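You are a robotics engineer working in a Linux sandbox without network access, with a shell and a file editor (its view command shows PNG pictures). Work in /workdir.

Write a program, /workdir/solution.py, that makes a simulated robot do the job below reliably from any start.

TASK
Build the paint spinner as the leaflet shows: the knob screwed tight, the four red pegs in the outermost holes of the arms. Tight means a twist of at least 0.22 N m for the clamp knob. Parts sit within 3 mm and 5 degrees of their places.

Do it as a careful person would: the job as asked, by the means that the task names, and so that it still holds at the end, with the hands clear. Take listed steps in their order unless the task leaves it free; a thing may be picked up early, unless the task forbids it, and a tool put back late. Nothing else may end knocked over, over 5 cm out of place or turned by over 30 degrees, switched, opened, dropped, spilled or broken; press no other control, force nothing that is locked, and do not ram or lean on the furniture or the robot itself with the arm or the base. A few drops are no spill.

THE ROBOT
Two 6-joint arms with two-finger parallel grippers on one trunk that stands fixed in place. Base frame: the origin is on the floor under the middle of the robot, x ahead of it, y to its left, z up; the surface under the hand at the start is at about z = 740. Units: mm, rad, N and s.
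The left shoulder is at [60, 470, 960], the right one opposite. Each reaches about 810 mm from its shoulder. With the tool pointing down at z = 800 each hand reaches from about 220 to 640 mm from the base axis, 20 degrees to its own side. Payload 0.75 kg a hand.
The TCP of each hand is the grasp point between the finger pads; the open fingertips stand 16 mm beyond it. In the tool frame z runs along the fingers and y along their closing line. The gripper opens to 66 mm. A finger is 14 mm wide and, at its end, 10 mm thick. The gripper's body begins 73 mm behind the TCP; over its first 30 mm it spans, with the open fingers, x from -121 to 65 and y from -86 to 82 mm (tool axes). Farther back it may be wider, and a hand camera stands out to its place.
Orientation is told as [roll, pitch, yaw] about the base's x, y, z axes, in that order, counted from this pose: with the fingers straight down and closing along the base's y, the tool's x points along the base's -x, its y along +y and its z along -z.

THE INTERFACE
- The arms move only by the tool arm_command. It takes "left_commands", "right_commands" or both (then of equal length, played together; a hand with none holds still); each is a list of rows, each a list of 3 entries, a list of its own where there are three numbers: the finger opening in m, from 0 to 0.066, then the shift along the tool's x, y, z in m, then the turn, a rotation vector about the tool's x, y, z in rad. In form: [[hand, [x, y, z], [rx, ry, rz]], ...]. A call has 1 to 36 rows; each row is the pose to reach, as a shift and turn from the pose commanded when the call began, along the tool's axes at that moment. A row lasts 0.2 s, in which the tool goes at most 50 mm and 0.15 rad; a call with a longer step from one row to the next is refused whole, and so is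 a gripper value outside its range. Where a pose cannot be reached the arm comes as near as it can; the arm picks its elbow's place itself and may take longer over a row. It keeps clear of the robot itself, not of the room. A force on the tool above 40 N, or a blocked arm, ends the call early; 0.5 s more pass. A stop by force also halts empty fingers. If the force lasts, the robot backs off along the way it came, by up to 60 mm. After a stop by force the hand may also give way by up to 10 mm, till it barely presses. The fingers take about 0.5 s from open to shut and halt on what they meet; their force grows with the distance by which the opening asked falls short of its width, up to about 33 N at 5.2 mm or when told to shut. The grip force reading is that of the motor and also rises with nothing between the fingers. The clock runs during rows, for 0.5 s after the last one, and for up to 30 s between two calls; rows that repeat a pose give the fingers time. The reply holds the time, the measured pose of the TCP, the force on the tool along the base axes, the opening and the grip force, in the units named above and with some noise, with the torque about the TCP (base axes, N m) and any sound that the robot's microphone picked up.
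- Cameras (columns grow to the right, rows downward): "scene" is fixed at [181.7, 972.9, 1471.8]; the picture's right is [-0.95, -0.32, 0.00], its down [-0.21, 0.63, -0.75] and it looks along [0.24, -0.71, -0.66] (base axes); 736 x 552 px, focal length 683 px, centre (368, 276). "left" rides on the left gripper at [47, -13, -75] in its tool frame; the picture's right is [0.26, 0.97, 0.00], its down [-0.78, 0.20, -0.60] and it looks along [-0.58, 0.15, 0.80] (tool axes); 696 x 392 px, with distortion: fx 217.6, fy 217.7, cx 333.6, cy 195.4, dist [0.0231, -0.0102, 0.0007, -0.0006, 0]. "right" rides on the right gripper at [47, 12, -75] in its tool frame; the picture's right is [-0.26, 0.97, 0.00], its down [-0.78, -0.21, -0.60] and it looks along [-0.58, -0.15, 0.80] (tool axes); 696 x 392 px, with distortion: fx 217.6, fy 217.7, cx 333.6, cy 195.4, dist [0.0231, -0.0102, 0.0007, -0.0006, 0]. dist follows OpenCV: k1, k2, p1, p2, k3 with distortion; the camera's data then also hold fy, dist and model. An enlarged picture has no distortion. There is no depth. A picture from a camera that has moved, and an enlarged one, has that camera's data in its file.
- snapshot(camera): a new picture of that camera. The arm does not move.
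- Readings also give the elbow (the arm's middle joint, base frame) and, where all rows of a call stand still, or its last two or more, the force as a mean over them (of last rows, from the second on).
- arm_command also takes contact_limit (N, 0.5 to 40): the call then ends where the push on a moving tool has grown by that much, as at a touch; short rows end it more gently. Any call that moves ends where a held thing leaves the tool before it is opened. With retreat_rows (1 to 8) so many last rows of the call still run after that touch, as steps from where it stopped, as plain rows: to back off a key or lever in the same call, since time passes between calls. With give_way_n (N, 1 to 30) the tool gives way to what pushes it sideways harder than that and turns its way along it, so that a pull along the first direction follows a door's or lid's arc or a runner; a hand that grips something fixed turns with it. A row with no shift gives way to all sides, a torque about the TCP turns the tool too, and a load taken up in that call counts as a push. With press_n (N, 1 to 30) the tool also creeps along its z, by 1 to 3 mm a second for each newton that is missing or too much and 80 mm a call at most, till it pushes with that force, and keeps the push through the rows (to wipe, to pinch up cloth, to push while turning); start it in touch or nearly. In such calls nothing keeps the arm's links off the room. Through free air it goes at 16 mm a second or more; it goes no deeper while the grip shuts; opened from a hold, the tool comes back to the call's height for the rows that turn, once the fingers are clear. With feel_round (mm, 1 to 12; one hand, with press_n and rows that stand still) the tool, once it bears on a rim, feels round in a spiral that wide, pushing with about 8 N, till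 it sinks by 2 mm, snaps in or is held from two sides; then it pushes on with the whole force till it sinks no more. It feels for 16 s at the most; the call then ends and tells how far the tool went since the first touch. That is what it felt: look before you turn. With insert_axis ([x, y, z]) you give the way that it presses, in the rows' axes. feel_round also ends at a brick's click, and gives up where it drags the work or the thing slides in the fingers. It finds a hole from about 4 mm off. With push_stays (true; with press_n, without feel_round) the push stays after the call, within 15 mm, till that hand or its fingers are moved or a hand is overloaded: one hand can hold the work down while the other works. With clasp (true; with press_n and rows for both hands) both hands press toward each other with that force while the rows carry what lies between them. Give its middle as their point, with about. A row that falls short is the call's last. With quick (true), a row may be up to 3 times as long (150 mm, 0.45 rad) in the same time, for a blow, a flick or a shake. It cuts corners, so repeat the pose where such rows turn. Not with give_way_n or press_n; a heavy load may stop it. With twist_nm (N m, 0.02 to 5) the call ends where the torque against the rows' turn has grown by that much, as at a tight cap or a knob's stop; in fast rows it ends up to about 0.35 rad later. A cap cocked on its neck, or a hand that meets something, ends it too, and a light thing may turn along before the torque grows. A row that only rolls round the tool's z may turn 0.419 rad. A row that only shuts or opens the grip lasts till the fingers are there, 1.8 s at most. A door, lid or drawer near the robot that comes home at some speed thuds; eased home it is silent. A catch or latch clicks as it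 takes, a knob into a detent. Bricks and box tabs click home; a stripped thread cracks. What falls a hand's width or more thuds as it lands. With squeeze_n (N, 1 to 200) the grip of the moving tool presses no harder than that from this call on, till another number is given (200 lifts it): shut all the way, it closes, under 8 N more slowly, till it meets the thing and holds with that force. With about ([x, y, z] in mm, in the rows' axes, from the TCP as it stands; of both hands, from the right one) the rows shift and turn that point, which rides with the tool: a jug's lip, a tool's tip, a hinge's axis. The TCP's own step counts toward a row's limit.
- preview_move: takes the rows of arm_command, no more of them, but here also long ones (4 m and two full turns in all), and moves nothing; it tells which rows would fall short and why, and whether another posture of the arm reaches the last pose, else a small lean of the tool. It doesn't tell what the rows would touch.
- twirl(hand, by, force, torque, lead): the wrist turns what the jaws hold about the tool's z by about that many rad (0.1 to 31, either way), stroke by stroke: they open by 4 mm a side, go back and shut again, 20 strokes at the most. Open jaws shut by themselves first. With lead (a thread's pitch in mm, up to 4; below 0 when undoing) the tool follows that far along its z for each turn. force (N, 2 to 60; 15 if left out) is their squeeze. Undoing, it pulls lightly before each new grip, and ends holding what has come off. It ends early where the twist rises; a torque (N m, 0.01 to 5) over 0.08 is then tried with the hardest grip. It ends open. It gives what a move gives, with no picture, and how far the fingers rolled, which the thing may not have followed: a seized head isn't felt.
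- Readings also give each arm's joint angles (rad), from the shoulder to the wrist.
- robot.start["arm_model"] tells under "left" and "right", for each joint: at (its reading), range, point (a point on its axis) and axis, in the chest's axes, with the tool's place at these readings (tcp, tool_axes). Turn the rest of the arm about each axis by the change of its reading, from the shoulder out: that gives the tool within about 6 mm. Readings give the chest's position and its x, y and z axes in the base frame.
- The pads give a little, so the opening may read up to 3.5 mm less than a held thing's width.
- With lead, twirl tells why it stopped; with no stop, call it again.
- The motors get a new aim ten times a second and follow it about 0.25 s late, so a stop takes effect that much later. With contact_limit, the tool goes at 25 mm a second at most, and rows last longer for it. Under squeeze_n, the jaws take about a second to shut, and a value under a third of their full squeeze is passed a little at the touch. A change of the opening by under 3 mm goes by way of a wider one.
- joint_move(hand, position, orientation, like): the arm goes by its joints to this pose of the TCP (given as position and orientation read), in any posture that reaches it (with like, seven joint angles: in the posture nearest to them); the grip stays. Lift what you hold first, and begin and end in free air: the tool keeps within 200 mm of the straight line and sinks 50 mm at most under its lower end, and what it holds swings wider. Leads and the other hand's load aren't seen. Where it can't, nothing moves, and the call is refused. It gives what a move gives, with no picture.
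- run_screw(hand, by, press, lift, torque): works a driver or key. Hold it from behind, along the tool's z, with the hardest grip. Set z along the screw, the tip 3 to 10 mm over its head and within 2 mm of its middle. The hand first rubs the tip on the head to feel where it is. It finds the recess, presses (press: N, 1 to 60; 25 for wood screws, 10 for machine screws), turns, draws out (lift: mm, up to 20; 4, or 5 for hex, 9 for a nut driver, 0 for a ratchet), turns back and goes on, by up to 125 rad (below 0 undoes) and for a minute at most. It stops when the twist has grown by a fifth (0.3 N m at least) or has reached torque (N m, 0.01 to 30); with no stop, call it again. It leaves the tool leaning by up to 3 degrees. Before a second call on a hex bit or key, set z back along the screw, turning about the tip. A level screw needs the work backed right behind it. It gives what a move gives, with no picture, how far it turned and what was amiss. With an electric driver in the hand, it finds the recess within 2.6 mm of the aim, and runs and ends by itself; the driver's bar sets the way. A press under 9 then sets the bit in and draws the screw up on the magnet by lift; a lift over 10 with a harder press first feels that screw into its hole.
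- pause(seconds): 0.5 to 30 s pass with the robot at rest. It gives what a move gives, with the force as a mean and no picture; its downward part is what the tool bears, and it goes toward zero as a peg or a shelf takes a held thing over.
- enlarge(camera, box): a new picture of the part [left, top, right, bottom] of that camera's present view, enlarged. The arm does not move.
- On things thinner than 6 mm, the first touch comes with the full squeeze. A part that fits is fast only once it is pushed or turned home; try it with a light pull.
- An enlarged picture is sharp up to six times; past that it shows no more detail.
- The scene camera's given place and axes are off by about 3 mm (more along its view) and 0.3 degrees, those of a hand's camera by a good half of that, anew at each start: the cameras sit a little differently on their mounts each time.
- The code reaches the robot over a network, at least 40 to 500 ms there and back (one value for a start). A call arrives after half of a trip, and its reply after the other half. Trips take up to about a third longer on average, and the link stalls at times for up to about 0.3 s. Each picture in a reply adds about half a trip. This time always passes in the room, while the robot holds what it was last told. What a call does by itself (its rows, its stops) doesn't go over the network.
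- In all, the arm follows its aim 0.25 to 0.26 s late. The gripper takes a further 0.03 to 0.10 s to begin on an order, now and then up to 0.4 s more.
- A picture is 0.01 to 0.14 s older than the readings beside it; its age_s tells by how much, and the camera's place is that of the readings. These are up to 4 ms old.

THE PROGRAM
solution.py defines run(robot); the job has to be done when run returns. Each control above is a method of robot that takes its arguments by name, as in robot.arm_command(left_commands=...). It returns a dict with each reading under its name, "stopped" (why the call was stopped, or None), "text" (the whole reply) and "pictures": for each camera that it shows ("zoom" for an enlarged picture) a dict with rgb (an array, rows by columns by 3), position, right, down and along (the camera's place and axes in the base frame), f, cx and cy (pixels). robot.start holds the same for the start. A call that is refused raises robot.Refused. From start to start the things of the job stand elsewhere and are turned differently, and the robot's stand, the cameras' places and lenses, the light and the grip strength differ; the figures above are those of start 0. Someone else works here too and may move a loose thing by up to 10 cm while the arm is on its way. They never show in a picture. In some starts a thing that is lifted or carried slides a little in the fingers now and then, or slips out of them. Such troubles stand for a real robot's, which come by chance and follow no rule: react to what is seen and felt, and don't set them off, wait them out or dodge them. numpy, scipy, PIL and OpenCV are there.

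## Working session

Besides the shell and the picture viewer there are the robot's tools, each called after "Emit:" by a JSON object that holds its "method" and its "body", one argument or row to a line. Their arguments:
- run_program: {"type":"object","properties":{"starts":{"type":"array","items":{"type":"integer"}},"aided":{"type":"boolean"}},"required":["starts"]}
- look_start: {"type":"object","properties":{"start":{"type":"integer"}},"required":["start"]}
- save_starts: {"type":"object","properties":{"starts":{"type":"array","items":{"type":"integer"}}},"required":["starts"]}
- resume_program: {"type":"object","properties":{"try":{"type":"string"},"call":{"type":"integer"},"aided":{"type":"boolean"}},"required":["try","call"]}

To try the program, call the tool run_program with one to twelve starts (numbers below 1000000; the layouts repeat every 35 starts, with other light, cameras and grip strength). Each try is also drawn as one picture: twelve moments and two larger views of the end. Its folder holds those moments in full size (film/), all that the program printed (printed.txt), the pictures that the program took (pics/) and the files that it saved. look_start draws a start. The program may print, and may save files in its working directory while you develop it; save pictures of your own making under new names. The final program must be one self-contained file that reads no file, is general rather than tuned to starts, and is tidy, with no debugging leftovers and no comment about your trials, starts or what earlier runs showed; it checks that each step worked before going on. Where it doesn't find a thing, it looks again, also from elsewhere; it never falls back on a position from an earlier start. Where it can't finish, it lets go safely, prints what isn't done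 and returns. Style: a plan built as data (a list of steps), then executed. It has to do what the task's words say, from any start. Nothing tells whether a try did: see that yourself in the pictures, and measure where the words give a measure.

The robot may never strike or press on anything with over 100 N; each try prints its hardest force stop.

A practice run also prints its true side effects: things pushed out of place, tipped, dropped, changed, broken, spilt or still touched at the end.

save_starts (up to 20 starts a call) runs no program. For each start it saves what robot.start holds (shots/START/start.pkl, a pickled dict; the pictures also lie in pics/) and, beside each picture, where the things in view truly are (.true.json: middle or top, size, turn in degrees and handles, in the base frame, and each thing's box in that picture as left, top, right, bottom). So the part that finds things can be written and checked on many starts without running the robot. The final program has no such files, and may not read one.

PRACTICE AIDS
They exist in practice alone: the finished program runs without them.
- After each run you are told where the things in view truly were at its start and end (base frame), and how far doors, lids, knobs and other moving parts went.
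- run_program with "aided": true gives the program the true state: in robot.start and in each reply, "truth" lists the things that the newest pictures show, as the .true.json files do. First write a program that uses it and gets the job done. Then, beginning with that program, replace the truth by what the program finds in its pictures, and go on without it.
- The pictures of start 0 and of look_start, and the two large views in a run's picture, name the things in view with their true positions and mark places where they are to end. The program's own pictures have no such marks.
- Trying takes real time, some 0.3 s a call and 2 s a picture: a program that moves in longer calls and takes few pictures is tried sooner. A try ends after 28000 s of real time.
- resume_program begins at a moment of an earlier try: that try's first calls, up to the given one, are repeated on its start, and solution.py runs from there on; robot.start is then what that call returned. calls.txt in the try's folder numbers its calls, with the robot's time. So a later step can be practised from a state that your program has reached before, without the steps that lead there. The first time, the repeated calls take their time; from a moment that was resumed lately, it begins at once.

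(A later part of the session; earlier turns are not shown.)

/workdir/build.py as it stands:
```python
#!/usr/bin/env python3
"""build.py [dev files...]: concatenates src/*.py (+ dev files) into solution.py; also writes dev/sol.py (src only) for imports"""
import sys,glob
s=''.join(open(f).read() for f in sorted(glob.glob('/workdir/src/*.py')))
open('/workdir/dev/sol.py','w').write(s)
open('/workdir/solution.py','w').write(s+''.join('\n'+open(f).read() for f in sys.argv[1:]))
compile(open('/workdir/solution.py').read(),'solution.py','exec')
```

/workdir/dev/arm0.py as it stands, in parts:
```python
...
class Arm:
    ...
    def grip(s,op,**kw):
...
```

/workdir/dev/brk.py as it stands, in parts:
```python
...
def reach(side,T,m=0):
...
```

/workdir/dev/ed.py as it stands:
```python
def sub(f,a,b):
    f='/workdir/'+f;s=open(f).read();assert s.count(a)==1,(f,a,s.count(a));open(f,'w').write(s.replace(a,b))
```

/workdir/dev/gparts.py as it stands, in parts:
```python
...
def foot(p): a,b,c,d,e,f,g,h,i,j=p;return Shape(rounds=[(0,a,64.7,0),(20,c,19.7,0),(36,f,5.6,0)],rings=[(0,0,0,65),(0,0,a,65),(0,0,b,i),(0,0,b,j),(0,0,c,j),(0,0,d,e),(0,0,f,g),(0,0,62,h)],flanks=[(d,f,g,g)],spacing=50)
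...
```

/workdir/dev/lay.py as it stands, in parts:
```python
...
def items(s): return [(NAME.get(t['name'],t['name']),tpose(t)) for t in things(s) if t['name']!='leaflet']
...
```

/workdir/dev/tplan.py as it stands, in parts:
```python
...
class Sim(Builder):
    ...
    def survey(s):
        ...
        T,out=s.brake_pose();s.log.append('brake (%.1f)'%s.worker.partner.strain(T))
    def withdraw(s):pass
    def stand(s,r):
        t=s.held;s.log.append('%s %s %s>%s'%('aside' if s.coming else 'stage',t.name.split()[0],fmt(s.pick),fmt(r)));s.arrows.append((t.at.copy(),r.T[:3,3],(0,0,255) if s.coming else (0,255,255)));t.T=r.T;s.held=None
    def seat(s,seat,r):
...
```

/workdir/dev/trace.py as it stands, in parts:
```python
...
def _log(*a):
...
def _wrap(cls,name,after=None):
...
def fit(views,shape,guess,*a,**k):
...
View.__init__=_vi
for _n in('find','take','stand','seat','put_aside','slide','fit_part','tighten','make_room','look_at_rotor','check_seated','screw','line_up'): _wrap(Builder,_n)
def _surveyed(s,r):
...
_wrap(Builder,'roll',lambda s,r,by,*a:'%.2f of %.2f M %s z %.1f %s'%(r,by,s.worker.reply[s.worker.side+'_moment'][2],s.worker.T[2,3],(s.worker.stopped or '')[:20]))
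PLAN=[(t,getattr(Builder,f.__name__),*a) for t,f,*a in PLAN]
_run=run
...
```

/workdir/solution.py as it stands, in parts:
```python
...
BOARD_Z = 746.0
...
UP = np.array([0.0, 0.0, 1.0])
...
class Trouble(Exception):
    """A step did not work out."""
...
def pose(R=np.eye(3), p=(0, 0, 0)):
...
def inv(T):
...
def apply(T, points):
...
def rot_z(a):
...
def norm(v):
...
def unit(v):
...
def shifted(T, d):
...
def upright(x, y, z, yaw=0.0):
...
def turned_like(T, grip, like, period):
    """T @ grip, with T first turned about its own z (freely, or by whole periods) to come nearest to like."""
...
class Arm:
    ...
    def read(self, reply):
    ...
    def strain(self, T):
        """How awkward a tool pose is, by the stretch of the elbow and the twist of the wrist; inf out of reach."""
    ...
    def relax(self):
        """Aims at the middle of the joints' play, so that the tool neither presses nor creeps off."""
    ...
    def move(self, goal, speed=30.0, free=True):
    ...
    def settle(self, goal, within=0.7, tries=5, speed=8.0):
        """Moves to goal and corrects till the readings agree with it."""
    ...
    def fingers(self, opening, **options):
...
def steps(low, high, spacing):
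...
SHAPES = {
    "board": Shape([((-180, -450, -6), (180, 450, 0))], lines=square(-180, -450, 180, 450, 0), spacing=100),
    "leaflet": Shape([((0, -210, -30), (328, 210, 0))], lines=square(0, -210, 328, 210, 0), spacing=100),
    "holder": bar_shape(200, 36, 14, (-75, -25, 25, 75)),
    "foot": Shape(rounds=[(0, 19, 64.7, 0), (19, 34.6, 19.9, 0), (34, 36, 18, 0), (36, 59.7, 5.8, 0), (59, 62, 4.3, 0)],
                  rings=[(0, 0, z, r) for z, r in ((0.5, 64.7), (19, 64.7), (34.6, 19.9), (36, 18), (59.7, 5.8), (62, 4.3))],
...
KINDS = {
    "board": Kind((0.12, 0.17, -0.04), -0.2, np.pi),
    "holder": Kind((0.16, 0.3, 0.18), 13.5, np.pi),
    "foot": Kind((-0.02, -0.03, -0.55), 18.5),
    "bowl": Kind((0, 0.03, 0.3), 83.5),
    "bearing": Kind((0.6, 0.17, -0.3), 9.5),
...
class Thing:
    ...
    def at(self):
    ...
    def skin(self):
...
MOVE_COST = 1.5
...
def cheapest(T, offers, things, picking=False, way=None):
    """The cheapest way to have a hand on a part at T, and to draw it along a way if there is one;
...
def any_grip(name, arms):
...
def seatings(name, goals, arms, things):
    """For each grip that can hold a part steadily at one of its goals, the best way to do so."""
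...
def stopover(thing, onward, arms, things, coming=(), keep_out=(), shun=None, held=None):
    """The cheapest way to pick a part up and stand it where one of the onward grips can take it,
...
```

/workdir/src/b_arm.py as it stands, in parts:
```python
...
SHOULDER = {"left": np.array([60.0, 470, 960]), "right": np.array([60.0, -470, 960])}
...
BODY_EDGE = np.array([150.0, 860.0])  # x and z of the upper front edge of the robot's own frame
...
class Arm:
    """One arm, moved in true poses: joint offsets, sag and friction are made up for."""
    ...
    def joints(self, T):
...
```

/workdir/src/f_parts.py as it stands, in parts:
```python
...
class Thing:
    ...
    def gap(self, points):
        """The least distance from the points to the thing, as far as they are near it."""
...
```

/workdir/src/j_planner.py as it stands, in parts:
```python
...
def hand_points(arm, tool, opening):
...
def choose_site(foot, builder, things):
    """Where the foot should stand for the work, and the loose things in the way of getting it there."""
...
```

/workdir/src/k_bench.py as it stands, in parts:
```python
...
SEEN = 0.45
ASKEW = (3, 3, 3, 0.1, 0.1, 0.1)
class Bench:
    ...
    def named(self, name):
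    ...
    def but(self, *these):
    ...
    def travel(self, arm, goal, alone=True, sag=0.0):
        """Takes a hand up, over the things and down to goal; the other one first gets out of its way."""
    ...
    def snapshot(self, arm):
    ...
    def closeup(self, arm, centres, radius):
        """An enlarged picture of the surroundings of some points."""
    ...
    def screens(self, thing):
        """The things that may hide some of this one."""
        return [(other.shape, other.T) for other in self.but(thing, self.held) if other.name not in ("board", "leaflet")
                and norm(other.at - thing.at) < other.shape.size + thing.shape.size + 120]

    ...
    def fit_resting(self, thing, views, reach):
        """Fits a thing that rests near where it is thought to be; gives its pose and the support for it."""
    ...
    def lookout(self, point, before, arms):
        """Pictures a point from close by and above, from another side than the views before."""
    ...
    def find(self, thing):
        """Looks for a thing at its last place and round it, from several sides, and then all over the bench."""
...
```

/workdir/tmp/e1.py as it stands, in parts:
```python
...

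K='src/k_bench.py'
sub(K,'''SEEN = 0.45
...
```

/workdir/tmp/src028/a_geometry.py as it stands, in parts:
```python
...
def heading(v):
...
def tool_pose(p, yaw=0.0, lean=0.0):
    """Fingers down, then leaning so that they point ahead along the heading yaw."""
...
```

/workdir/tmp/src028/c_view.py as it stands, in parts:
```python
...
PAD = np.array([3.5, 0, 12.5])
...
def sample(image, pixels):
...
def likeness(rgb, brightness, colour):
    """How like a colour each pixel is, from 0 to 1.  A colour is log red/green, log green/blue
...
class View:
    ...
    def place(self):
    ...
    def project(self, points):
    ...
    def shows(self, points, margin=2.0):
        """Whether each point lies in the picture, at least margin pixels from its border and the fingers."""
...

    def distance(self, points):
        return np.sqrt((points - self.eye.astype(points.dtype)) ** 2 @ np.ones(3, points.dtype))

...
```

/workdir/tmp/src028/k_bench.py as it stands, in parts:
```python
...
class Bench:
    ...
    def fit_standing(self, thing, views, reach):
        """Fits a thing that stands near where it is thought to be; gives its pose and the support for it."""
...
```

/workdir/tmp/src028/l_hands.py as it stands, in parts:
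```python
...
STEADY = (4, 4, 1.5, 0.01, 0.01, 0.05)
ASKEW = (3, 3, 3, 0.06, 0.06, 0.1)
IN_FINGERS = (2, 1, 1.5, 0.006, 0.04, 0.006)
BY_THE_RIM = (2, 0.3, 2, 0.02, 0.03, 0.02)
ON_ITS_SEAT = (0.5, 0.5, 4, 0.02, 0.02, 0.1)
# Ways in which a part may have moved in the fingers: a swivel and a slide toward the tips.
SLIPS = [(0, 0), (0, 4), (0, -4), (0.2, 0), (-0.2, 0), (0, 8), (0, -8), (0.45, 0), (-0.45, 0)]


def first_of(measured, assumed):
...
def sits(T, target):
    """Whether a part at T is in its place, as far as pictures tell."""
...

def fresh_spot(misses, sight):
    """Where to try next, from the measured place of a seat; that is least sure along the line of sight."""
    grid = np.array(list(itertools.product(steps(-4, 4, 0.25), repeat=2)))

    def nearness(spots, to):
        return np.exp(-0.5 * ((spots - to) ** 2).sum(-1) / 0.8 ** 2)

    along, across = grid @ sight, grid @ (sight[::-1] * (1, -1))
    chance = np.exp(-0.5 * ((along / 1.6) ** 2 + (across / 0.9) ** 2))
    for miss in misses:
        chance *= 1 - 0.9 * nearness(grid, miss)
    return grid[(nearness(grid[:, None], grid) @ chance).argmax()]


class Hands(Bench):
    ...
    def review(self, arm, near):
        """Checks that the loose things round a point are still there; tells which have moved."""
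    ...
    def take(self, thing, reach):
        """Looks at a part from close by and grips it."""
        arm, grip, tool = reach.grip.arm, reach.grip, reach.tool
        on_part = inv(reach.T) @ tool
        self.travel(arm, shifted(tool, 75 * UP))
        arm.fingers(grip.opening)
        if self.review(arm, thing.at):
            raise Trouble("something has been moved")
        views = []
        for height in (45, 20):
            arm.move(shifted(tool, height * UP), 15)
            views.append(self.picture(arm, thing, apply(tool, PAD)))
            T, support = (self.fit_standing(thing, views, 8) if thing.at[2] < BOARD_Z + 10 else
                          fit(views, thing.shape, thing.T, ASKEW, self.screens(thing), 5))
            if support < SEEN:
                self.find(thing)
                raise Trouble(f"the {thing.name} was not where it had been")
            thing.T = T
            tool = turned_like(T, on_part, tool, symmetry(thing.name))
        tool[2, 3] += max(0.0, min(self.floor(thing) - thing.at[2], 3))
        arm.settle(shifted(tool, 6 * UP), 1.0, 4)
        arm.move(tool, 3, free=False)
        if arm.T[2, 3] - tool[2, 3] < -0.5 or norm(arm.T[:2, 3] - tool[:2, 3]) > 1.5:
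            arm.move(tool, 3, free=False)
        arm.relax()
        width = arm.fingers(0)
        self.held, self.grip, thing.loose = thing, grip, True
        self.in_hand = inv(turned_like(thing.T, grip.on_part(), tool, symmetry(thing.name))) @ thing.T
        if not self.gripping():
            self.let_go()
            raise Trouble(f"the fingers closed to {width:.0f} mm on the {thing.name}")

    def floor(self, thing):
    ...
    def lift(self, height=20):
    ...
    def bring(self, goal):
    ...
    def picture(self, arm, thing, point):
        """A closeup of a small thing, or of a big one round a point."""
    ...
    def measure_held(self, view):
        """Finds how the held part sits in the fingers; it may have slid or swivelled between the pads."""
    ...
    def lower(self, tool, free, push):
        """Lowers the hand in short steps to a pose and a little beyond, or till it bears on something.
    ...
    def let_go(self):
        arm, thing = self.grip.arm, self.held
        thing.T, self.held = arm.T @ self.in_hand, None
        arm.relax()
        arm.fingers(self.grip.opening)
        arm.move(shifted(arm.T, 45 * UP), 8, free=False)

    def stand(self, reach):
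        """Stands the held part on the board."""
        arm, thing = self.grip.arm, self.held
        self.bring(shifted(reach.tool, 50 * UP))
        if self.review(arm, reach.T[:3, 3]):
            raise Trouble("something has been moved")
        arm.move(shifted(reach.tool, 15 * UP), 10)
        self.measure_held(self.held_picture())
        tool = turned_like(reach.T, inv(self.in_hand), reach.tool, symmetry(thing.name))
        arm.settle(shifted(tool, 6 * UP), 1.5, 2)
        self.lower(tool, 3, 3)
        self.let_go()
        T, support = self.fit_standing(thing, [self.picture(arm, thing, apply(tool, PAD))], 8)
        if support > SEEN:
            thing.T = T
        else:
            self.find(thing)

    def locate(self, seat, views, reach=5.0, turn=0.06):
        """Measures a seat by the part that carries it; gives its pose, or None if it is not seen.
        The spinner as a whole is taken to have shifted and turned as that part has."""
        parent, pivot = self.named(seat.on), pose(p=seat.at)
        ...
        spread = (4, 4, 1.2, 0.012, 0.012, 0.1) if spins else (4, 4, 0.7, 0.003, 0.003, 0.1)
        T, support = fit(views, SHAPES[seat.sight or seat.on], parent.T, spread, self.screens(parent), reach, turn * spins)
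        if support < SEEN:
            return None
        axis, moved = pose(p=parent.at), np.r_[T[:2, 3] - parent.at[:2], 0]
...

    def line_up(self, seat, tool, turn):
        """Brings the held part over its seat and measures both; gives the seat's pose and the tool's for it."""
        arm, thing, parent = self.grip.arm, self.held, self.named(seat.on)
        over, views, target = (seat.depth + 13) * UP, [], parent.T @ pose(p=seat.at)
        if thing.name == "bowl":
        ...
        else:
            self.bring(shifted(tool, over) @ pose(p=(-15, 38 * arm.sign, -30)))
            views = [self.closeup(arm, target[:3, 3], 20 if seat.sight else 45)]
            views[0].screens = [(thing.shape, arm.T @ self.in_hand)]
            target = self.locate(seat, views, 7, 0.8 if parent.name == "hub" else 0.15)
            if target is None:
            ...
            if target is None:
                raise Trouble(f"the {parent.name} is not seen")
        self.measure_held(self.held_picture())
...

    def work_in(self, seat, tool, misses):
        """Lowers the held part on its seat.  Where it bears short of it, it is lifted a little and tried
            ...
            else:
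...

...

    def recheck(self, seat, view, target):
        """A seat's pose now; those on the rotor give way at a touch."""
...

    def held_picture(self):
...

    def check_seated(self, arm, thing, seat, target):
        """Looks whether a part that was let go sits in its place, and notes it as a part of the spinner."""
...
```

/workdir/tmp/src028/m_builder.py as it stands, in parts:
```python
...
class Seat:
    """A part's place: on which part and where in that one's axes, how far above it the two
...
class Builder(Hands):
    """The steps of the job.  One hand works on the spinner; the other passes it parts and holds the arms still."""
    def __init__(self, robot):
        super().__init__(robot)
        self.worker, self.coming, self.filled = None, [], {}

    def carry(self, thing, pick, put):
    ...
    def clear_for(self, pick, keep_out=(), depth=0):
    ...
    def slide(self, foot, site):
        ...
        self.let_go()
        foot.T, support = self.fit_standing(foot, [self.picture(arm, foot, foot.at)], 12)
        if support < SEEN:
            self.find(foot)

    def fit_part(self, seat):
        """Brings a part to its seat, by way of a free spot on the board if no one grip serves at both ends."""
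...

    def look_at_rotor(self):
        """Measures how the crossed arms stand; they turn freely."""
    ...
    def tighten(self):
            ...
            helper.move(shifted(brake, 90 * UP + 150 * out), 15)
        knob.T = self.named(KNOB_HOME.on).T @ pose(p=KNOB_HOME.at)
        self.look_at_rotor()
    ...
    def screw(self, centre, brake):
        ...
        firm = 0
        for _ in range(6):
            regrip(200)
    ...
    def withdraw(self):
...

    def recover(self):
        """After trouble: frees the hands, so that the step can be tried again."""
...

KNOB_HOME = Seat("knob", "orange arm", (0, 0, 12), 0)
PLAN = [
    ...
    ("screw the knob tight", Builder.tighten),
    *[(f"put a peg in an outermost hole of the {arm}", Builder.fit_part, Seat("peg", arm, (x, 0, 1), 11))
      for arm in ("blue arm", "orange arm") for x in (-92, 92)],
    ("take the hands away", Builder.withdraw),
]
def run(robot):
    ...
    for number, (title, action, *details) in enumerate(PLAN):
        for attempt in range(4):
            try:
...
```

View /workdir/runs/028_start6/film.png

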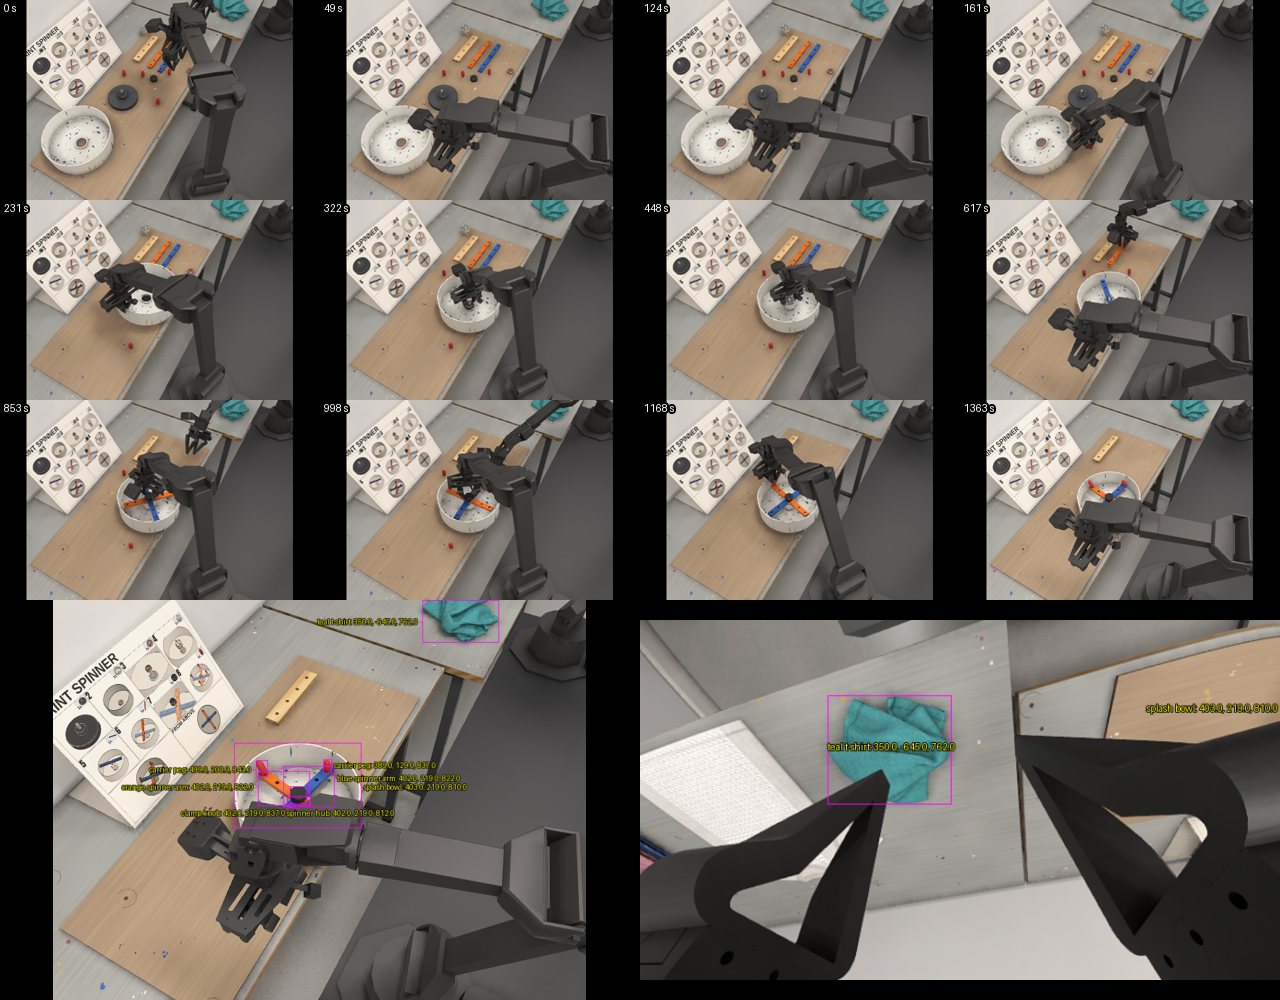

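```bash
cd /workdir && cat > tmp/e2.py <<'EOF'
import sys;sys.path.insert(0,'/workdir/dev')
from ed import sub
import re
H='src/l_hands.py';B='src/m_builder.py';K='src/k_bench.py'
sub(K,'''for other in self.but(thing, self.held) if other.name not in ("board", "leaflet")
                and norm''','''for other in self.but(self.held) if other.name not in ("board", "leaflet", thing.name)
                and norm''')
sub(H,'ASKEW = (3, 3, 3, 0.06, 0.06, 0.1)\n','')
sub(H,'ON_ITS_SEAT = (0.5, 0.5, 4, 0.02, 0.02, 0.1)\n','''ON_ITS_SEAT = (0.5, 0.5, 4, 0.02, 0.02, 0.1)
IN_ITS_HOLE = (1, 1, 0.7, 0.02, 0.02, 0.1)
TIPPING = (0.5, 0.5, 0.5, 0.1, 0.1, 0.1)
BEARING_UNDER_ARMS = pose(p=(0, 0, -28))
''')
sub(H,'''def fresh_spot(misses, sight):
    """Where to try next, from the measured place of a seat; that is least sure along the line of sight."""
    grid = np.array(list(itertools.product(steps(-4, 4, 0.25), repeat=2)))
''','''def fresh_spot(misses, sight):
    """Where to try next, from the measured place of a seat; that is least sure along the line of sight."""
    grid, sight = np.array(list(itertools.product(steps(-4, 4, 0.25), repeat=2))), unit(sight[:2])
''')
sub(H,'''        arm.fingers(grip.opening)
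        if self.review(arm, thing.at):''','''        arm.fingers(grip.opening, squeeze_n=200)
        if self.review(arm, thing.at):''')
sub(H,'''            T, support = (self.fit_standing(thing, views, 8) if thing.at[2] < BOARD_Z + 10 else
                          fit(views, thing.shape, thing.T, ASKEW, self.screens(thing), 5))
            if support < SEEN:
                self.find(thing)
                raise Trouble(f"the {thing.name} was not where it had been")
''','''            T, support = self.fit_resting(thing, views, 8)
            if support < SEEN:
                thing.lost = True
                raise Trouble(f"the {thing.name} is not where it was")
''')
sub(H,'''        arm.settle(shifted(tool, 6 * UP), 1.0, 4)
        arm.move(tool, 3, free=False)
        if arm.T[2, 3] - tool[2, 3] < -0.5 or norm(arm.T[:2, 3] - tool[:2, 3]) > 1.5:
            arm.move(tool, 3, free=False)
        arm.relax()
        width = arm.fingers(0)
''','''        for tolerance in (3, 4, 6):
            arm.settle(shifted(tool, 6 * UP), 1.0, 4)
            arm.move(tool, 3, free=False)
            if arm.T[2, 3] - tool[2, 3] < -0.5 or norm(arm.T[:2, 3] - tool[:2, 3]) > 1.5:
                arm.move(tool, 3, free=False)
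            arm.relax()
            if norm(arm.T[:3, 3] - tool[:3, 3]) < tolerance:
                break
        else:
            raise Trouble(f"the fingers do not get round the {thing.name}")
        width = arm.fingers(0)
''')
sub(H,'''            self.let_go()
            raise Trouble(f"the fingers closed''','''            self.let_go()
            thing.lost = True
            raise Trouble(f"the fingers closed''')
sub(H,'''        T, support = self.fit_standing(thing, [self.picture(arm, thing, apply(tool, PAD))], 8)
        if support > SEEN:
            thing.T = T
        else:
            self.find(thing)
''','''        self.check_resting(thing, self.picture(arm, thing, apply(tool, PAD)))

    def check_resting(self, thing, view):
        """Measures where a thing that was let go has come to rest."""
        T, support = self.fit_resting(thing, [view], 10)
        if support > SEEN:
            thing.T = T
        else:
            self.find(thing)
''')
sub(H,'''        T, support = fit(views, SHAPES[seat.sight or seat.on], parent.T, spread, self.screens(parent), reach, turn * spins)
        if support < SEEN:
''','''        shape, screens = SHAPES[seat.sight or seat.on], self.screens(parent)
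        T, support = fit(views, shape, parent.T, spread, screens, reach, turn * spins)
        if support < 0.85 and len(views) > 1:
            alone = fit(views[-1:], shape, parent.T, spread, screens, 6, turn * spins)
            T, support = alone if alone[1] > support + 0.1 else (T, support)
        if support < SEEN:
''')
sub(H,'''            self.bring(shifted(tool, over) @ pose(p=(-15, 38 * arm.sign, -30)))
''','''            aside = [(cost, shifted(tool, over) @ pose(p=(-15, y * arm.sign, -30))) for cost, y in ((3, 0), (0, 38), (1, -38))]
            self.bring(min(aside, key=lambda option: option[0] + arm.strain(option[1]))[1])
''')
s=open('/workdir/'+H).read()
a=s.index('    def work_in(');b=s.index('    def recheck(')
s=s[:a]+'''    def work_in(self, seat, target, tool, misses):
        """Lowers the held part on its seat, and tells whether it sits.  Where it bears short of it, it is lifted a
        little and tried close by: at a fresh spot if it has missed, round about if it has entered and catches."""
        arm, caught = self.grip.arm, None
        for peck in range(9):
            if caught is None:
                aim = shifted(tool, np.r_[fresh_spot(misses, target[:3, 3] - apply(tool, arm.mount[:3, 3])), 0])
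                arm.settle(shifted(aim, (seat.depth + 3) * UP), 0.6, 4, 4)
            else:
                aim = shifted(tool, caught * (1, 1, 0) + 1.8 * rot_z(2.4 * peck)[:, 0])
                arm.move(shifted(aim, (caught[2] + 2.5) * UP), 3, free=False)
            self.lower(aim, seat.depth + 1, 3)
            off = arm.T[:3, 3] - tool[:3, 3]
            if off[2] < 2.8:
                misses.append(off[:2])
                break
            if off[2] > seat.depth - 3.5:
                misses.append(off[:2])
                caught = None
            elif caught is None or off[2] < caught[2] - 2:
                caught = off
        view = self.held_picture()
        self.measure_held(view)
        return sits(self.held.T, self.recheck(seat, view, target))

    def ease_in(self, seat, target, tool, misses):
        """Lowers the held peg into its hole by sight, and tells whether it is in.  It must not bear on the
        arm: the rotor tips at a touch, and in falling back it throws out the other pegs."""
        arm, peg, bar = self.grip.arm, self.held, self.named(seat.on)
        at_rest, outward = target @ inv(pose(p=seat.at)), unit(target[:3, :3] @ seat.at)
        spot = fresh_spot(misses, target[:3, 3] - apply(tool, arm.mount[:3, 3]))
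        arm.fingers(0, squeeze_n=3)
        arm.settle(shifted(tool, np.r_[spot, seat.depth + 3]), 0.8, 3, 4)
        for slack in np.linspace(1.2, 2.2, 16):
            view = self.held_picture()
            self.measure_held(view)
            T, support = fit([view], bar.shape, at_rest, TIPPING, self.screens(bar), 4, 0.0, BEARING_UNDER_ARMS)
            if peg.at[2] - apply(at_rest, seat.at)[2] > seat.depth + 1.5:
                at_rest = T
            off, dip = peg.at - apply(T, seat.at), (apply(at_rest, seat.at) - apply(T, seat.at))[2]
            if support < SEEN or dip > slack and off[2] > seat.depth - 2.5:
                misses.append(off[:2])
                break
            if off[2] > seat.depth:
                step = np.r_[spot - off[:2], -2.5 * (norm(spot - off[:2]) < slack)]
            elif abs(dip) > slack:
                step = np.clip(dip, -2, 2) * (UP - 0.7 * outward)
            elif off[2] > 2.8:
                step = -min(2.8, off[2] - 1.5) * UP
            else:
                return True
            arm.move(shifted(arm.T, step), 1.5)
        arm.move(shifted(arm.T, (seat.depth + 6 + dip - off[2]) * UP), 1.5, free=False)
        arm.fingers(0, squeeze_n=200)
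        return False

    def seat(self, seat, reach):
        """Lines the held part up over its seat by sight, lowers it on and lets go."""
        arm, thing, tool, misses = self.grip.arm, self.held, reach.tool, []
        turn = pose((inv(self.named(seat.on).T) @ reach.T)[:3, :3])
        for _ in range(4):
            target, tool = self.line_up(seat, tool, turn)
            if (self.ease_in if thing.name == "peg" else self.work_in)(seat, target, tool, misses):
                break
            self.lift(max(0.0, tool[2, 3] + seat.depth + 10 - arm.T[2, 3]))
        else:
            raise Trouble(f"the {thing.name} does not go on")
        self.let_go()
        self.check_seated(arm, thing, seat, target)

'''+s[b:]
a=s.index('    def check_seated(')
s=s[:a]+'''    def seen_on(self, seat, thing, view, target):
        """Whether a view shows a part on its seat; if so, it counts as a part of the spinner from now on."""
        spread = {"bowl": STEADY, "peg": IN_ITS_HOLE}.get(thing.name, ON_ITS_SEAT)
        guess = turned_like(target, np.eye(4), thing.T, 0.0)
        T, support = fit([view], thing.shape, guess, spread, self.screens(thing), 2, 0.8 if thing.name == "hub" else 0.0)
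        if support < SEEN or not sits(T, target) or thing.name == "peg" and view.has_colour(thing.name, T) < 0.3:
            return False
        thing.T, thing.loose, thing.lost = turned_like(self.place_of(seat), np.eye(4), T, 0.0), False, False
        return True

    def place_of(self, seat):
        return self.named(seat.on).T @ pose(p=seat.at)

    def check_seated(self, arm, thing, seat, target):
        """Looks whether a part that was let go sits in its place."""
        view = self.closeup(arm, target[:3, 3] + 10 * UP, 130 if thing.name == "bowl" else 50)
        if not self.seen_on(seat, thing, view, self.recheck(seat, view, target)):
            thing.lost = thing.loose
            raise Trouble(f"the {thing.name} is not in its place")
'''
s=s.replace('''        arm, thing, parent = self.grip.arm, self.held, self.named(seat.on)
        over, views, target = (seat.depth + 13) * UP, [], parent.T @ pose(p=seat.at)''','''        arm, thing = self.grip.arm, self.held
        over, views, target = (seat.depth + 13) * UP, [], self.place_of(seat)''').replace('0.8 if parent.name == "hub" else 0.15','0.8 if seat.on == "hub" else 0.15').replace('''raise Trouble(f"the {parent.name} is not seen")''','''raise Trouble(f"the {seat.on} is not seen")''')
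open('/workdir/'+H,'w').write(s)
sub('src/c_view.py','''    def distance(self, points):
        return np.sqrt((points''','''    def has_colour(self, name, T):
        """How like a thing's colour the picture is along that thing's axis, if it were at T."""
        axis = apply(T, np.outer(np.linspace(0.4, 0.9, 12) * SHAPES[name].skin[:, 2].max(), UP))
        return likeness(sample(self.rgb, self.project(axis)[None]), self.brightness, KINDS[name].colour).mean()

    def distance(self, points):
        return np.sqrt((points''')

sub(B,'self.worker, self.coming, self.filled = None, [], {}','self.worker, self.coming = None, []')
sub(B,'''        foot.T, support = self.fit_standing(foot, [self.picture(arm, foot, foot.at)], 12)
        if support < SEEN:
            self.find(foot)
''','''        self.check_resting(foot, self.picture(arm, foot, foot.at))
''')
s=open('/workdir/'+B).read()
a=s.index('    def fit_part(');b=s.index('    def look_at_rotor(')
s=s[:a]+'''    def ways_onto(self, seat):
        """The grips that can hold a part on its seat, each with the best way to do so."""
        parent = self.named(seat.on)
        others = [thing for thing in self.but(parent) if thing.name != seat.part or not thing.loose]
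        ends = seatings(seat.part, [parent.T @ upright(*seat.at, yaw) for yaw in seat.yaws], self.arms, others)
        if not ends:
            raise Trouble(f"no hand reaches the place of the {seat.part}")
        return ends

    def next_move(self, seat, offers):
        """Which part to pick up for a seat and how, and where to stand it first if no one grip serves at both ends.
        What has fallen into the bowl comes first, while there is most room for the fingers."""
        picks = {thing: cheapest(thing.T, offers, self.but(thing), True)
                 for thing in self.things if thing.name == seat.part and thing.loose}
        site = self.named(seat.on).at
        for thing in sorted(picks, key=lambda thing: (thing.at[2] < BOARD_Z + 20, picks[thing].cost, norm(thing.at - site))):
            if picks[thing].cost > min(offers.values()) + MOVE_COST:
                cost, first, stop = stopover(thing, offers, self.arms, self.but(thing))
                if cost + MOVE_COST < picks[thing].cost:
                    return thing, first, stop
            if picks[thing].grip:
                return thing, picks[thing], None
        raise Trouble(f"the {seat.part} is out of reach")

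    def fit_part(self, seat):
        """Brings a part to its seat."""
        for _ in range(6):
            ends = self.ways_onto(seat)
            thing, pick, stop = self.next_move(seat, {grip: end.cost for grip, end in ends.items()})
            if sits(thing.T, self.place_of(seat)):
                thing.T, thing.loose = turned_like(self.place_of(seat), np.eye(4), thing.T, 0.0), False
            elif pick.blockers:
                self.clear_for(pick)
            elif stop:
                self.carry(thing, pick, stop)
            else:
                self.take(thing, pick)
                self.lift()
                self.seat(seat, ends[pick.grip])
            if not thing.loose:
                self.coming = []
                return
        raise Trouble(f"the {seat.part} could not be brought to its place")

    def empty_holes(self, seats):
        """Looks which of the seats hold no peg, and for any peg that has come out."""
        middle, empty, views = self.named("hub").at + 45 * UP, list(seats), []
        unsure = [thing for thing in self.things if thing.name == "peg" and thing.at[2] > middle[2] - 25]
        while unsure and len(views) < 3:
            views += self.lookout(middle, views, [self.worker]) or [self.snapshot(self.worker)]
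            view = self.closeup(self.worker, middle, 115)
            if self.locate(KNOB_HOME, [view], turn=0.8) is None:
                continue
            for seat in list(empty):
                peg = min(unsure, key=lambda peg: norm(peg.at - self.place_of(seat)[:3, 3]), default=None)
                if peg and norm(peg.at - self.place_of(seat)[:3, 3]) < 65:
                    view = self.closeup(self.worker, apply(self.place_of(seat), 15 * UP), 50)
                    if self.seen_on(seat, peg, view, self.recheck(seat, view, self.place_of(seat))):
                        unsure.remove(peg)
                        empty.remove(seat)
        for peg in unsure:
            peg.loose = peg.lost = True
        self.recover()
        return empty

    def fit_pegs(self, seats):
        """Fills the holes, the most awkward first, till a look shows a peg in each."""
        for _ in range(5):
            empty = self.empty_holes(seats)
            if not empty:
                return
            for seat in sorted(empty, key=lambda seat: -min(end.cost for end in self.ways_onto(seat).values())):
                self.fit_part(seat)
        raise Trouble("the pegs do not stay in")

'''+s[b:]
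a=s.index('    def recover(');b=s.index('KNOB_HOME = Seat')
s=s[:a]+'''    def free_hand(self):
        """Sets down what is still in the fingers; where it comes to rest has to be seen."""
        if not self.held:
            return
        thing, arm = self.held, self.grip.arm
        thing.lost = True
        if arm.fingers(0, squeeze_n=200) < 1.2:
            thing.T, self.held = arm.T @ self.in_hand, None
            arm.move(shifted(arm.T, 30 * UP), 10)
            return
        tool = turned_like(thing.T, inv(self.in_hand), arm.T, 0.0)
        if arm.T[2, 3] > tool[2, 3] + 30 or not thing.on_bench:
            arm.move(shifted(arm.T, 40 * UP), 3, free=False)
            tool = stopover(thing, any_grip(thing.name, self.arms), self.arms, self.but(thing), held=self.grip)[2].tool
            if tool is None:
                raise Trouble(f"there is no room to set the {thing.name} down")
            self.travel(arm, shifted(tool, 50 * UP), sag=30)
        self.lower(tool, 40, 3)
        self.let_go()

    def recover(self):
        """After trouble: frees the hand and finds what is lost, so that the step can be tried again."""
        self.free_hand()
        for thing in self.things:
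            if thing.lost:
                self.find(thing)

    def give_up(self):
        """Leaves the bench safe: nothing in the fingers and the hands away."""
        for action in (self.free_hand, self.withdraw):
            with contextlib.suppress(Trouble, self.robot.Refused):
                action()


'''+s[b:]
s=s.replace('''    *[(f"put a peg in an outermost hole of the {arm}", Builder.fit_part, Seat("peg", arm, (x, 0, 1), 11))
      for arm in ("blue arm", "orange arm") for x in (-92, 92)],
''','''    ("put the pegs in the outermost holes", Builder.fit_pegs,
     [Seat("peg", arm, (x, 0, 1), 11) for arm in ("blue arm", "orange arm") for x in (-92, 92)]),
''').replace('for attempt in range(4):','for _ in range(6):').replace('knob.T = self.named(KNOB_HOME.on).T @ pose(p=KNOB_HOME.at)','knob.T = self.place_of(KNOB_HOME)')
open('/workdir/'+B,'w').write(s)
EOF
python tmp/e2.py && ./build.py && grep -n "fit_standing\|filled\|grips(" src/*.py dev/trace.py dev/tplan.py; python -m pyflakes solution.py 2>&1 | head
```

```text
python3.13: No module named pyflakes
```

```bash
cd /workdir && python - <<'EOF'
import sys;sys.path.insert(0,'/workdir/dev')
from ed import sub
sub('src/m_builder.py','''                peg = min(unsure, key=lambda peg: norm(peg.at - self.place_of(seat)[:3, 3]), default=None)
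                if peg and norm(peg.at - self.place_of(seat)[:3, 3]) < 65:
                    view = self.closeup(self.worker, apply(self.place_of(seat), 15 * UP), 50)
                    if self.seen_on(seat, peg, view, self.recheck(seat, view, self.place_of(seat))):
''','''                place = self.place_of(seat)
                if unsure and view.shows(apply(place, [20 * UP]))[0]:
                    peg = min(unsure, key=lambda peg: norm(peg.at - place[:3, 3]))
                    near = self.closeup(self.worker, apply(place, 15 * UP), 50)
                    if self.seen_on(seat, peg, near, self.recheck(seat, near, place)):
''')
sub('dev/tplan.py',"    def withdraw(s):pass\n","    def withdraw(s):pass\n    def empty_holes(s,seats): return seats if any(t.loose for t in s.things if t.name=='peg') else []\n")
sub('dev/trace.py',"'screw','line_up')","'screw','line_up','empty_holes','free_hand','ease_in','lookout')")
sub('dev/trace.py',"PLAN=[(t,","""_wrap(Builder,'seen_on',lambda s,r,seat,thing,view,target:'%s colour %.2f'%(r,view.has_colour(thing.name,target)))
_move=Arm.move
def _mv(self,goal,speed=30.0,free=True):
    T0=self.T;_move(self,goal,speed,free)
    if speed==1.5: _log('   step',goal[:3,3]-T0[:3,3],'went',self.T[:3,3]-T0[:3,3],'w %.1f'%self.width)
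Arm.move=_mv
PLAN=[(t,""")
EOF
./build.py && (python dev/tplan.py 0 1 2 3 4 5 6 7 8 9 10 11 > tmp/p1.txt 2>&1 & python dev/tplan.py 12 13 14 15 16 17 18 19 20 21 22 23 > tmp/p2.txt 2>&1; wait); cut -c1-330 tmp/p1.txt tmp/p2.txt
```

```text
0 17 19s slide 66 l0/0.00(0.0)
1 19 18s aside bowl l0/0.00(0.0)>l0/0.00(0.0); slide 179 l0/0.45(0.5)
2 18 29s slide 41 l0/0.00(0.0)
3 16 24s slide 144 l0/0.00(0.0)
4 16 22s slide 31 l0/0.00(0.0)
5 19 22s aside bearing l0/0.00(0.0)>l0/0.00(0.0); slide 129 l0/0.00(0.0)
6 17 24s aside peg l0/0.00(0.0)>l0/0.00(0.0); slide 131 l0/0.00(0.0)
7 9 7s aside bearing l0/0.00(0.0)>l0/0.00(0.0); FAIL the other hand cannot reach the arms
8 15 26s slide 117 l0/0.00(0.0); peg l0/0.15(2.1)>l0/0.15(0.2)
9 15 18s aside peg l0/0.00(0.0)>l0/0.00(0.0); slide 37 l0/0.00(0.0); orange l-30/0.45(2.0)>l-30/0.45(1.5)
10 15 27s aside bearing l0/0.00(0.0)>l0/0.00(0.0); orange l30/-0.58(2.3)>l30/-0.58(1.9)
11 20 35s aside bowl l0/0.00(0.0)>l0/0.00(0.0); slide 212 l0/0.45(0.6); peg r0/0.58(2.0)>r0/0.58(2.0)
12 16 14s aside knob l0/0.00(0.0)>l0/0.00(0.0); aside bearing l0/0.00(0.0)>l0/0.00(0.0); slide 233 l0/0.00(0.0)
13 17 22s slide 80 l0/0.00(0.0); peg r0/0.58(2.1)>r0/0.58(2.1)
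14 16 28s orange r-55/0.45(2.7)>r-55/0.45(2.5)
15 17 28s aside orange r80/0.58(4.0)>r80/0.58(0.2); slide 99 l0/0.00(0.0)
16 17 15s aside peg l0/0.00(0.0)>l0/0.00(0.0); slide 37 l0/0.00(0.0)
17 17 13s aside hub l0/0.00(0.0)>l0/0.00(0.0); aside peg l0/0.00(0.0)>l0/0.00(0.0); slide 221 l0/0.00(0.0); stage orange r80/-0.45(3.5)>r80/-0.45(0.1)
18 15 14s aside orange l30/0.00(0.0)>l30/0.00(0.0); aside peg l0/0.00(0.0)>l0/0.00(0.0); aside peg l0/0.00(0.0)>l0/0.00(0.0); slide 78 l0/0.00(0.0)
19 17 21s slide 105 l0/0.15(0.1)
20 17 30s slide 101 l0/0.00(0.0)
21 16 19s aside bearing l0/0.00(0.0)>l0/0.00(0.0); slide 106 l0/0.00(0.0)
22 14 22s slide 97 l0/0.00(0.0)
23 14 38s slide 52 l0/0.00(0.0); orange r-55/0.45(2.2)>r-55/0.45(2.0)
```

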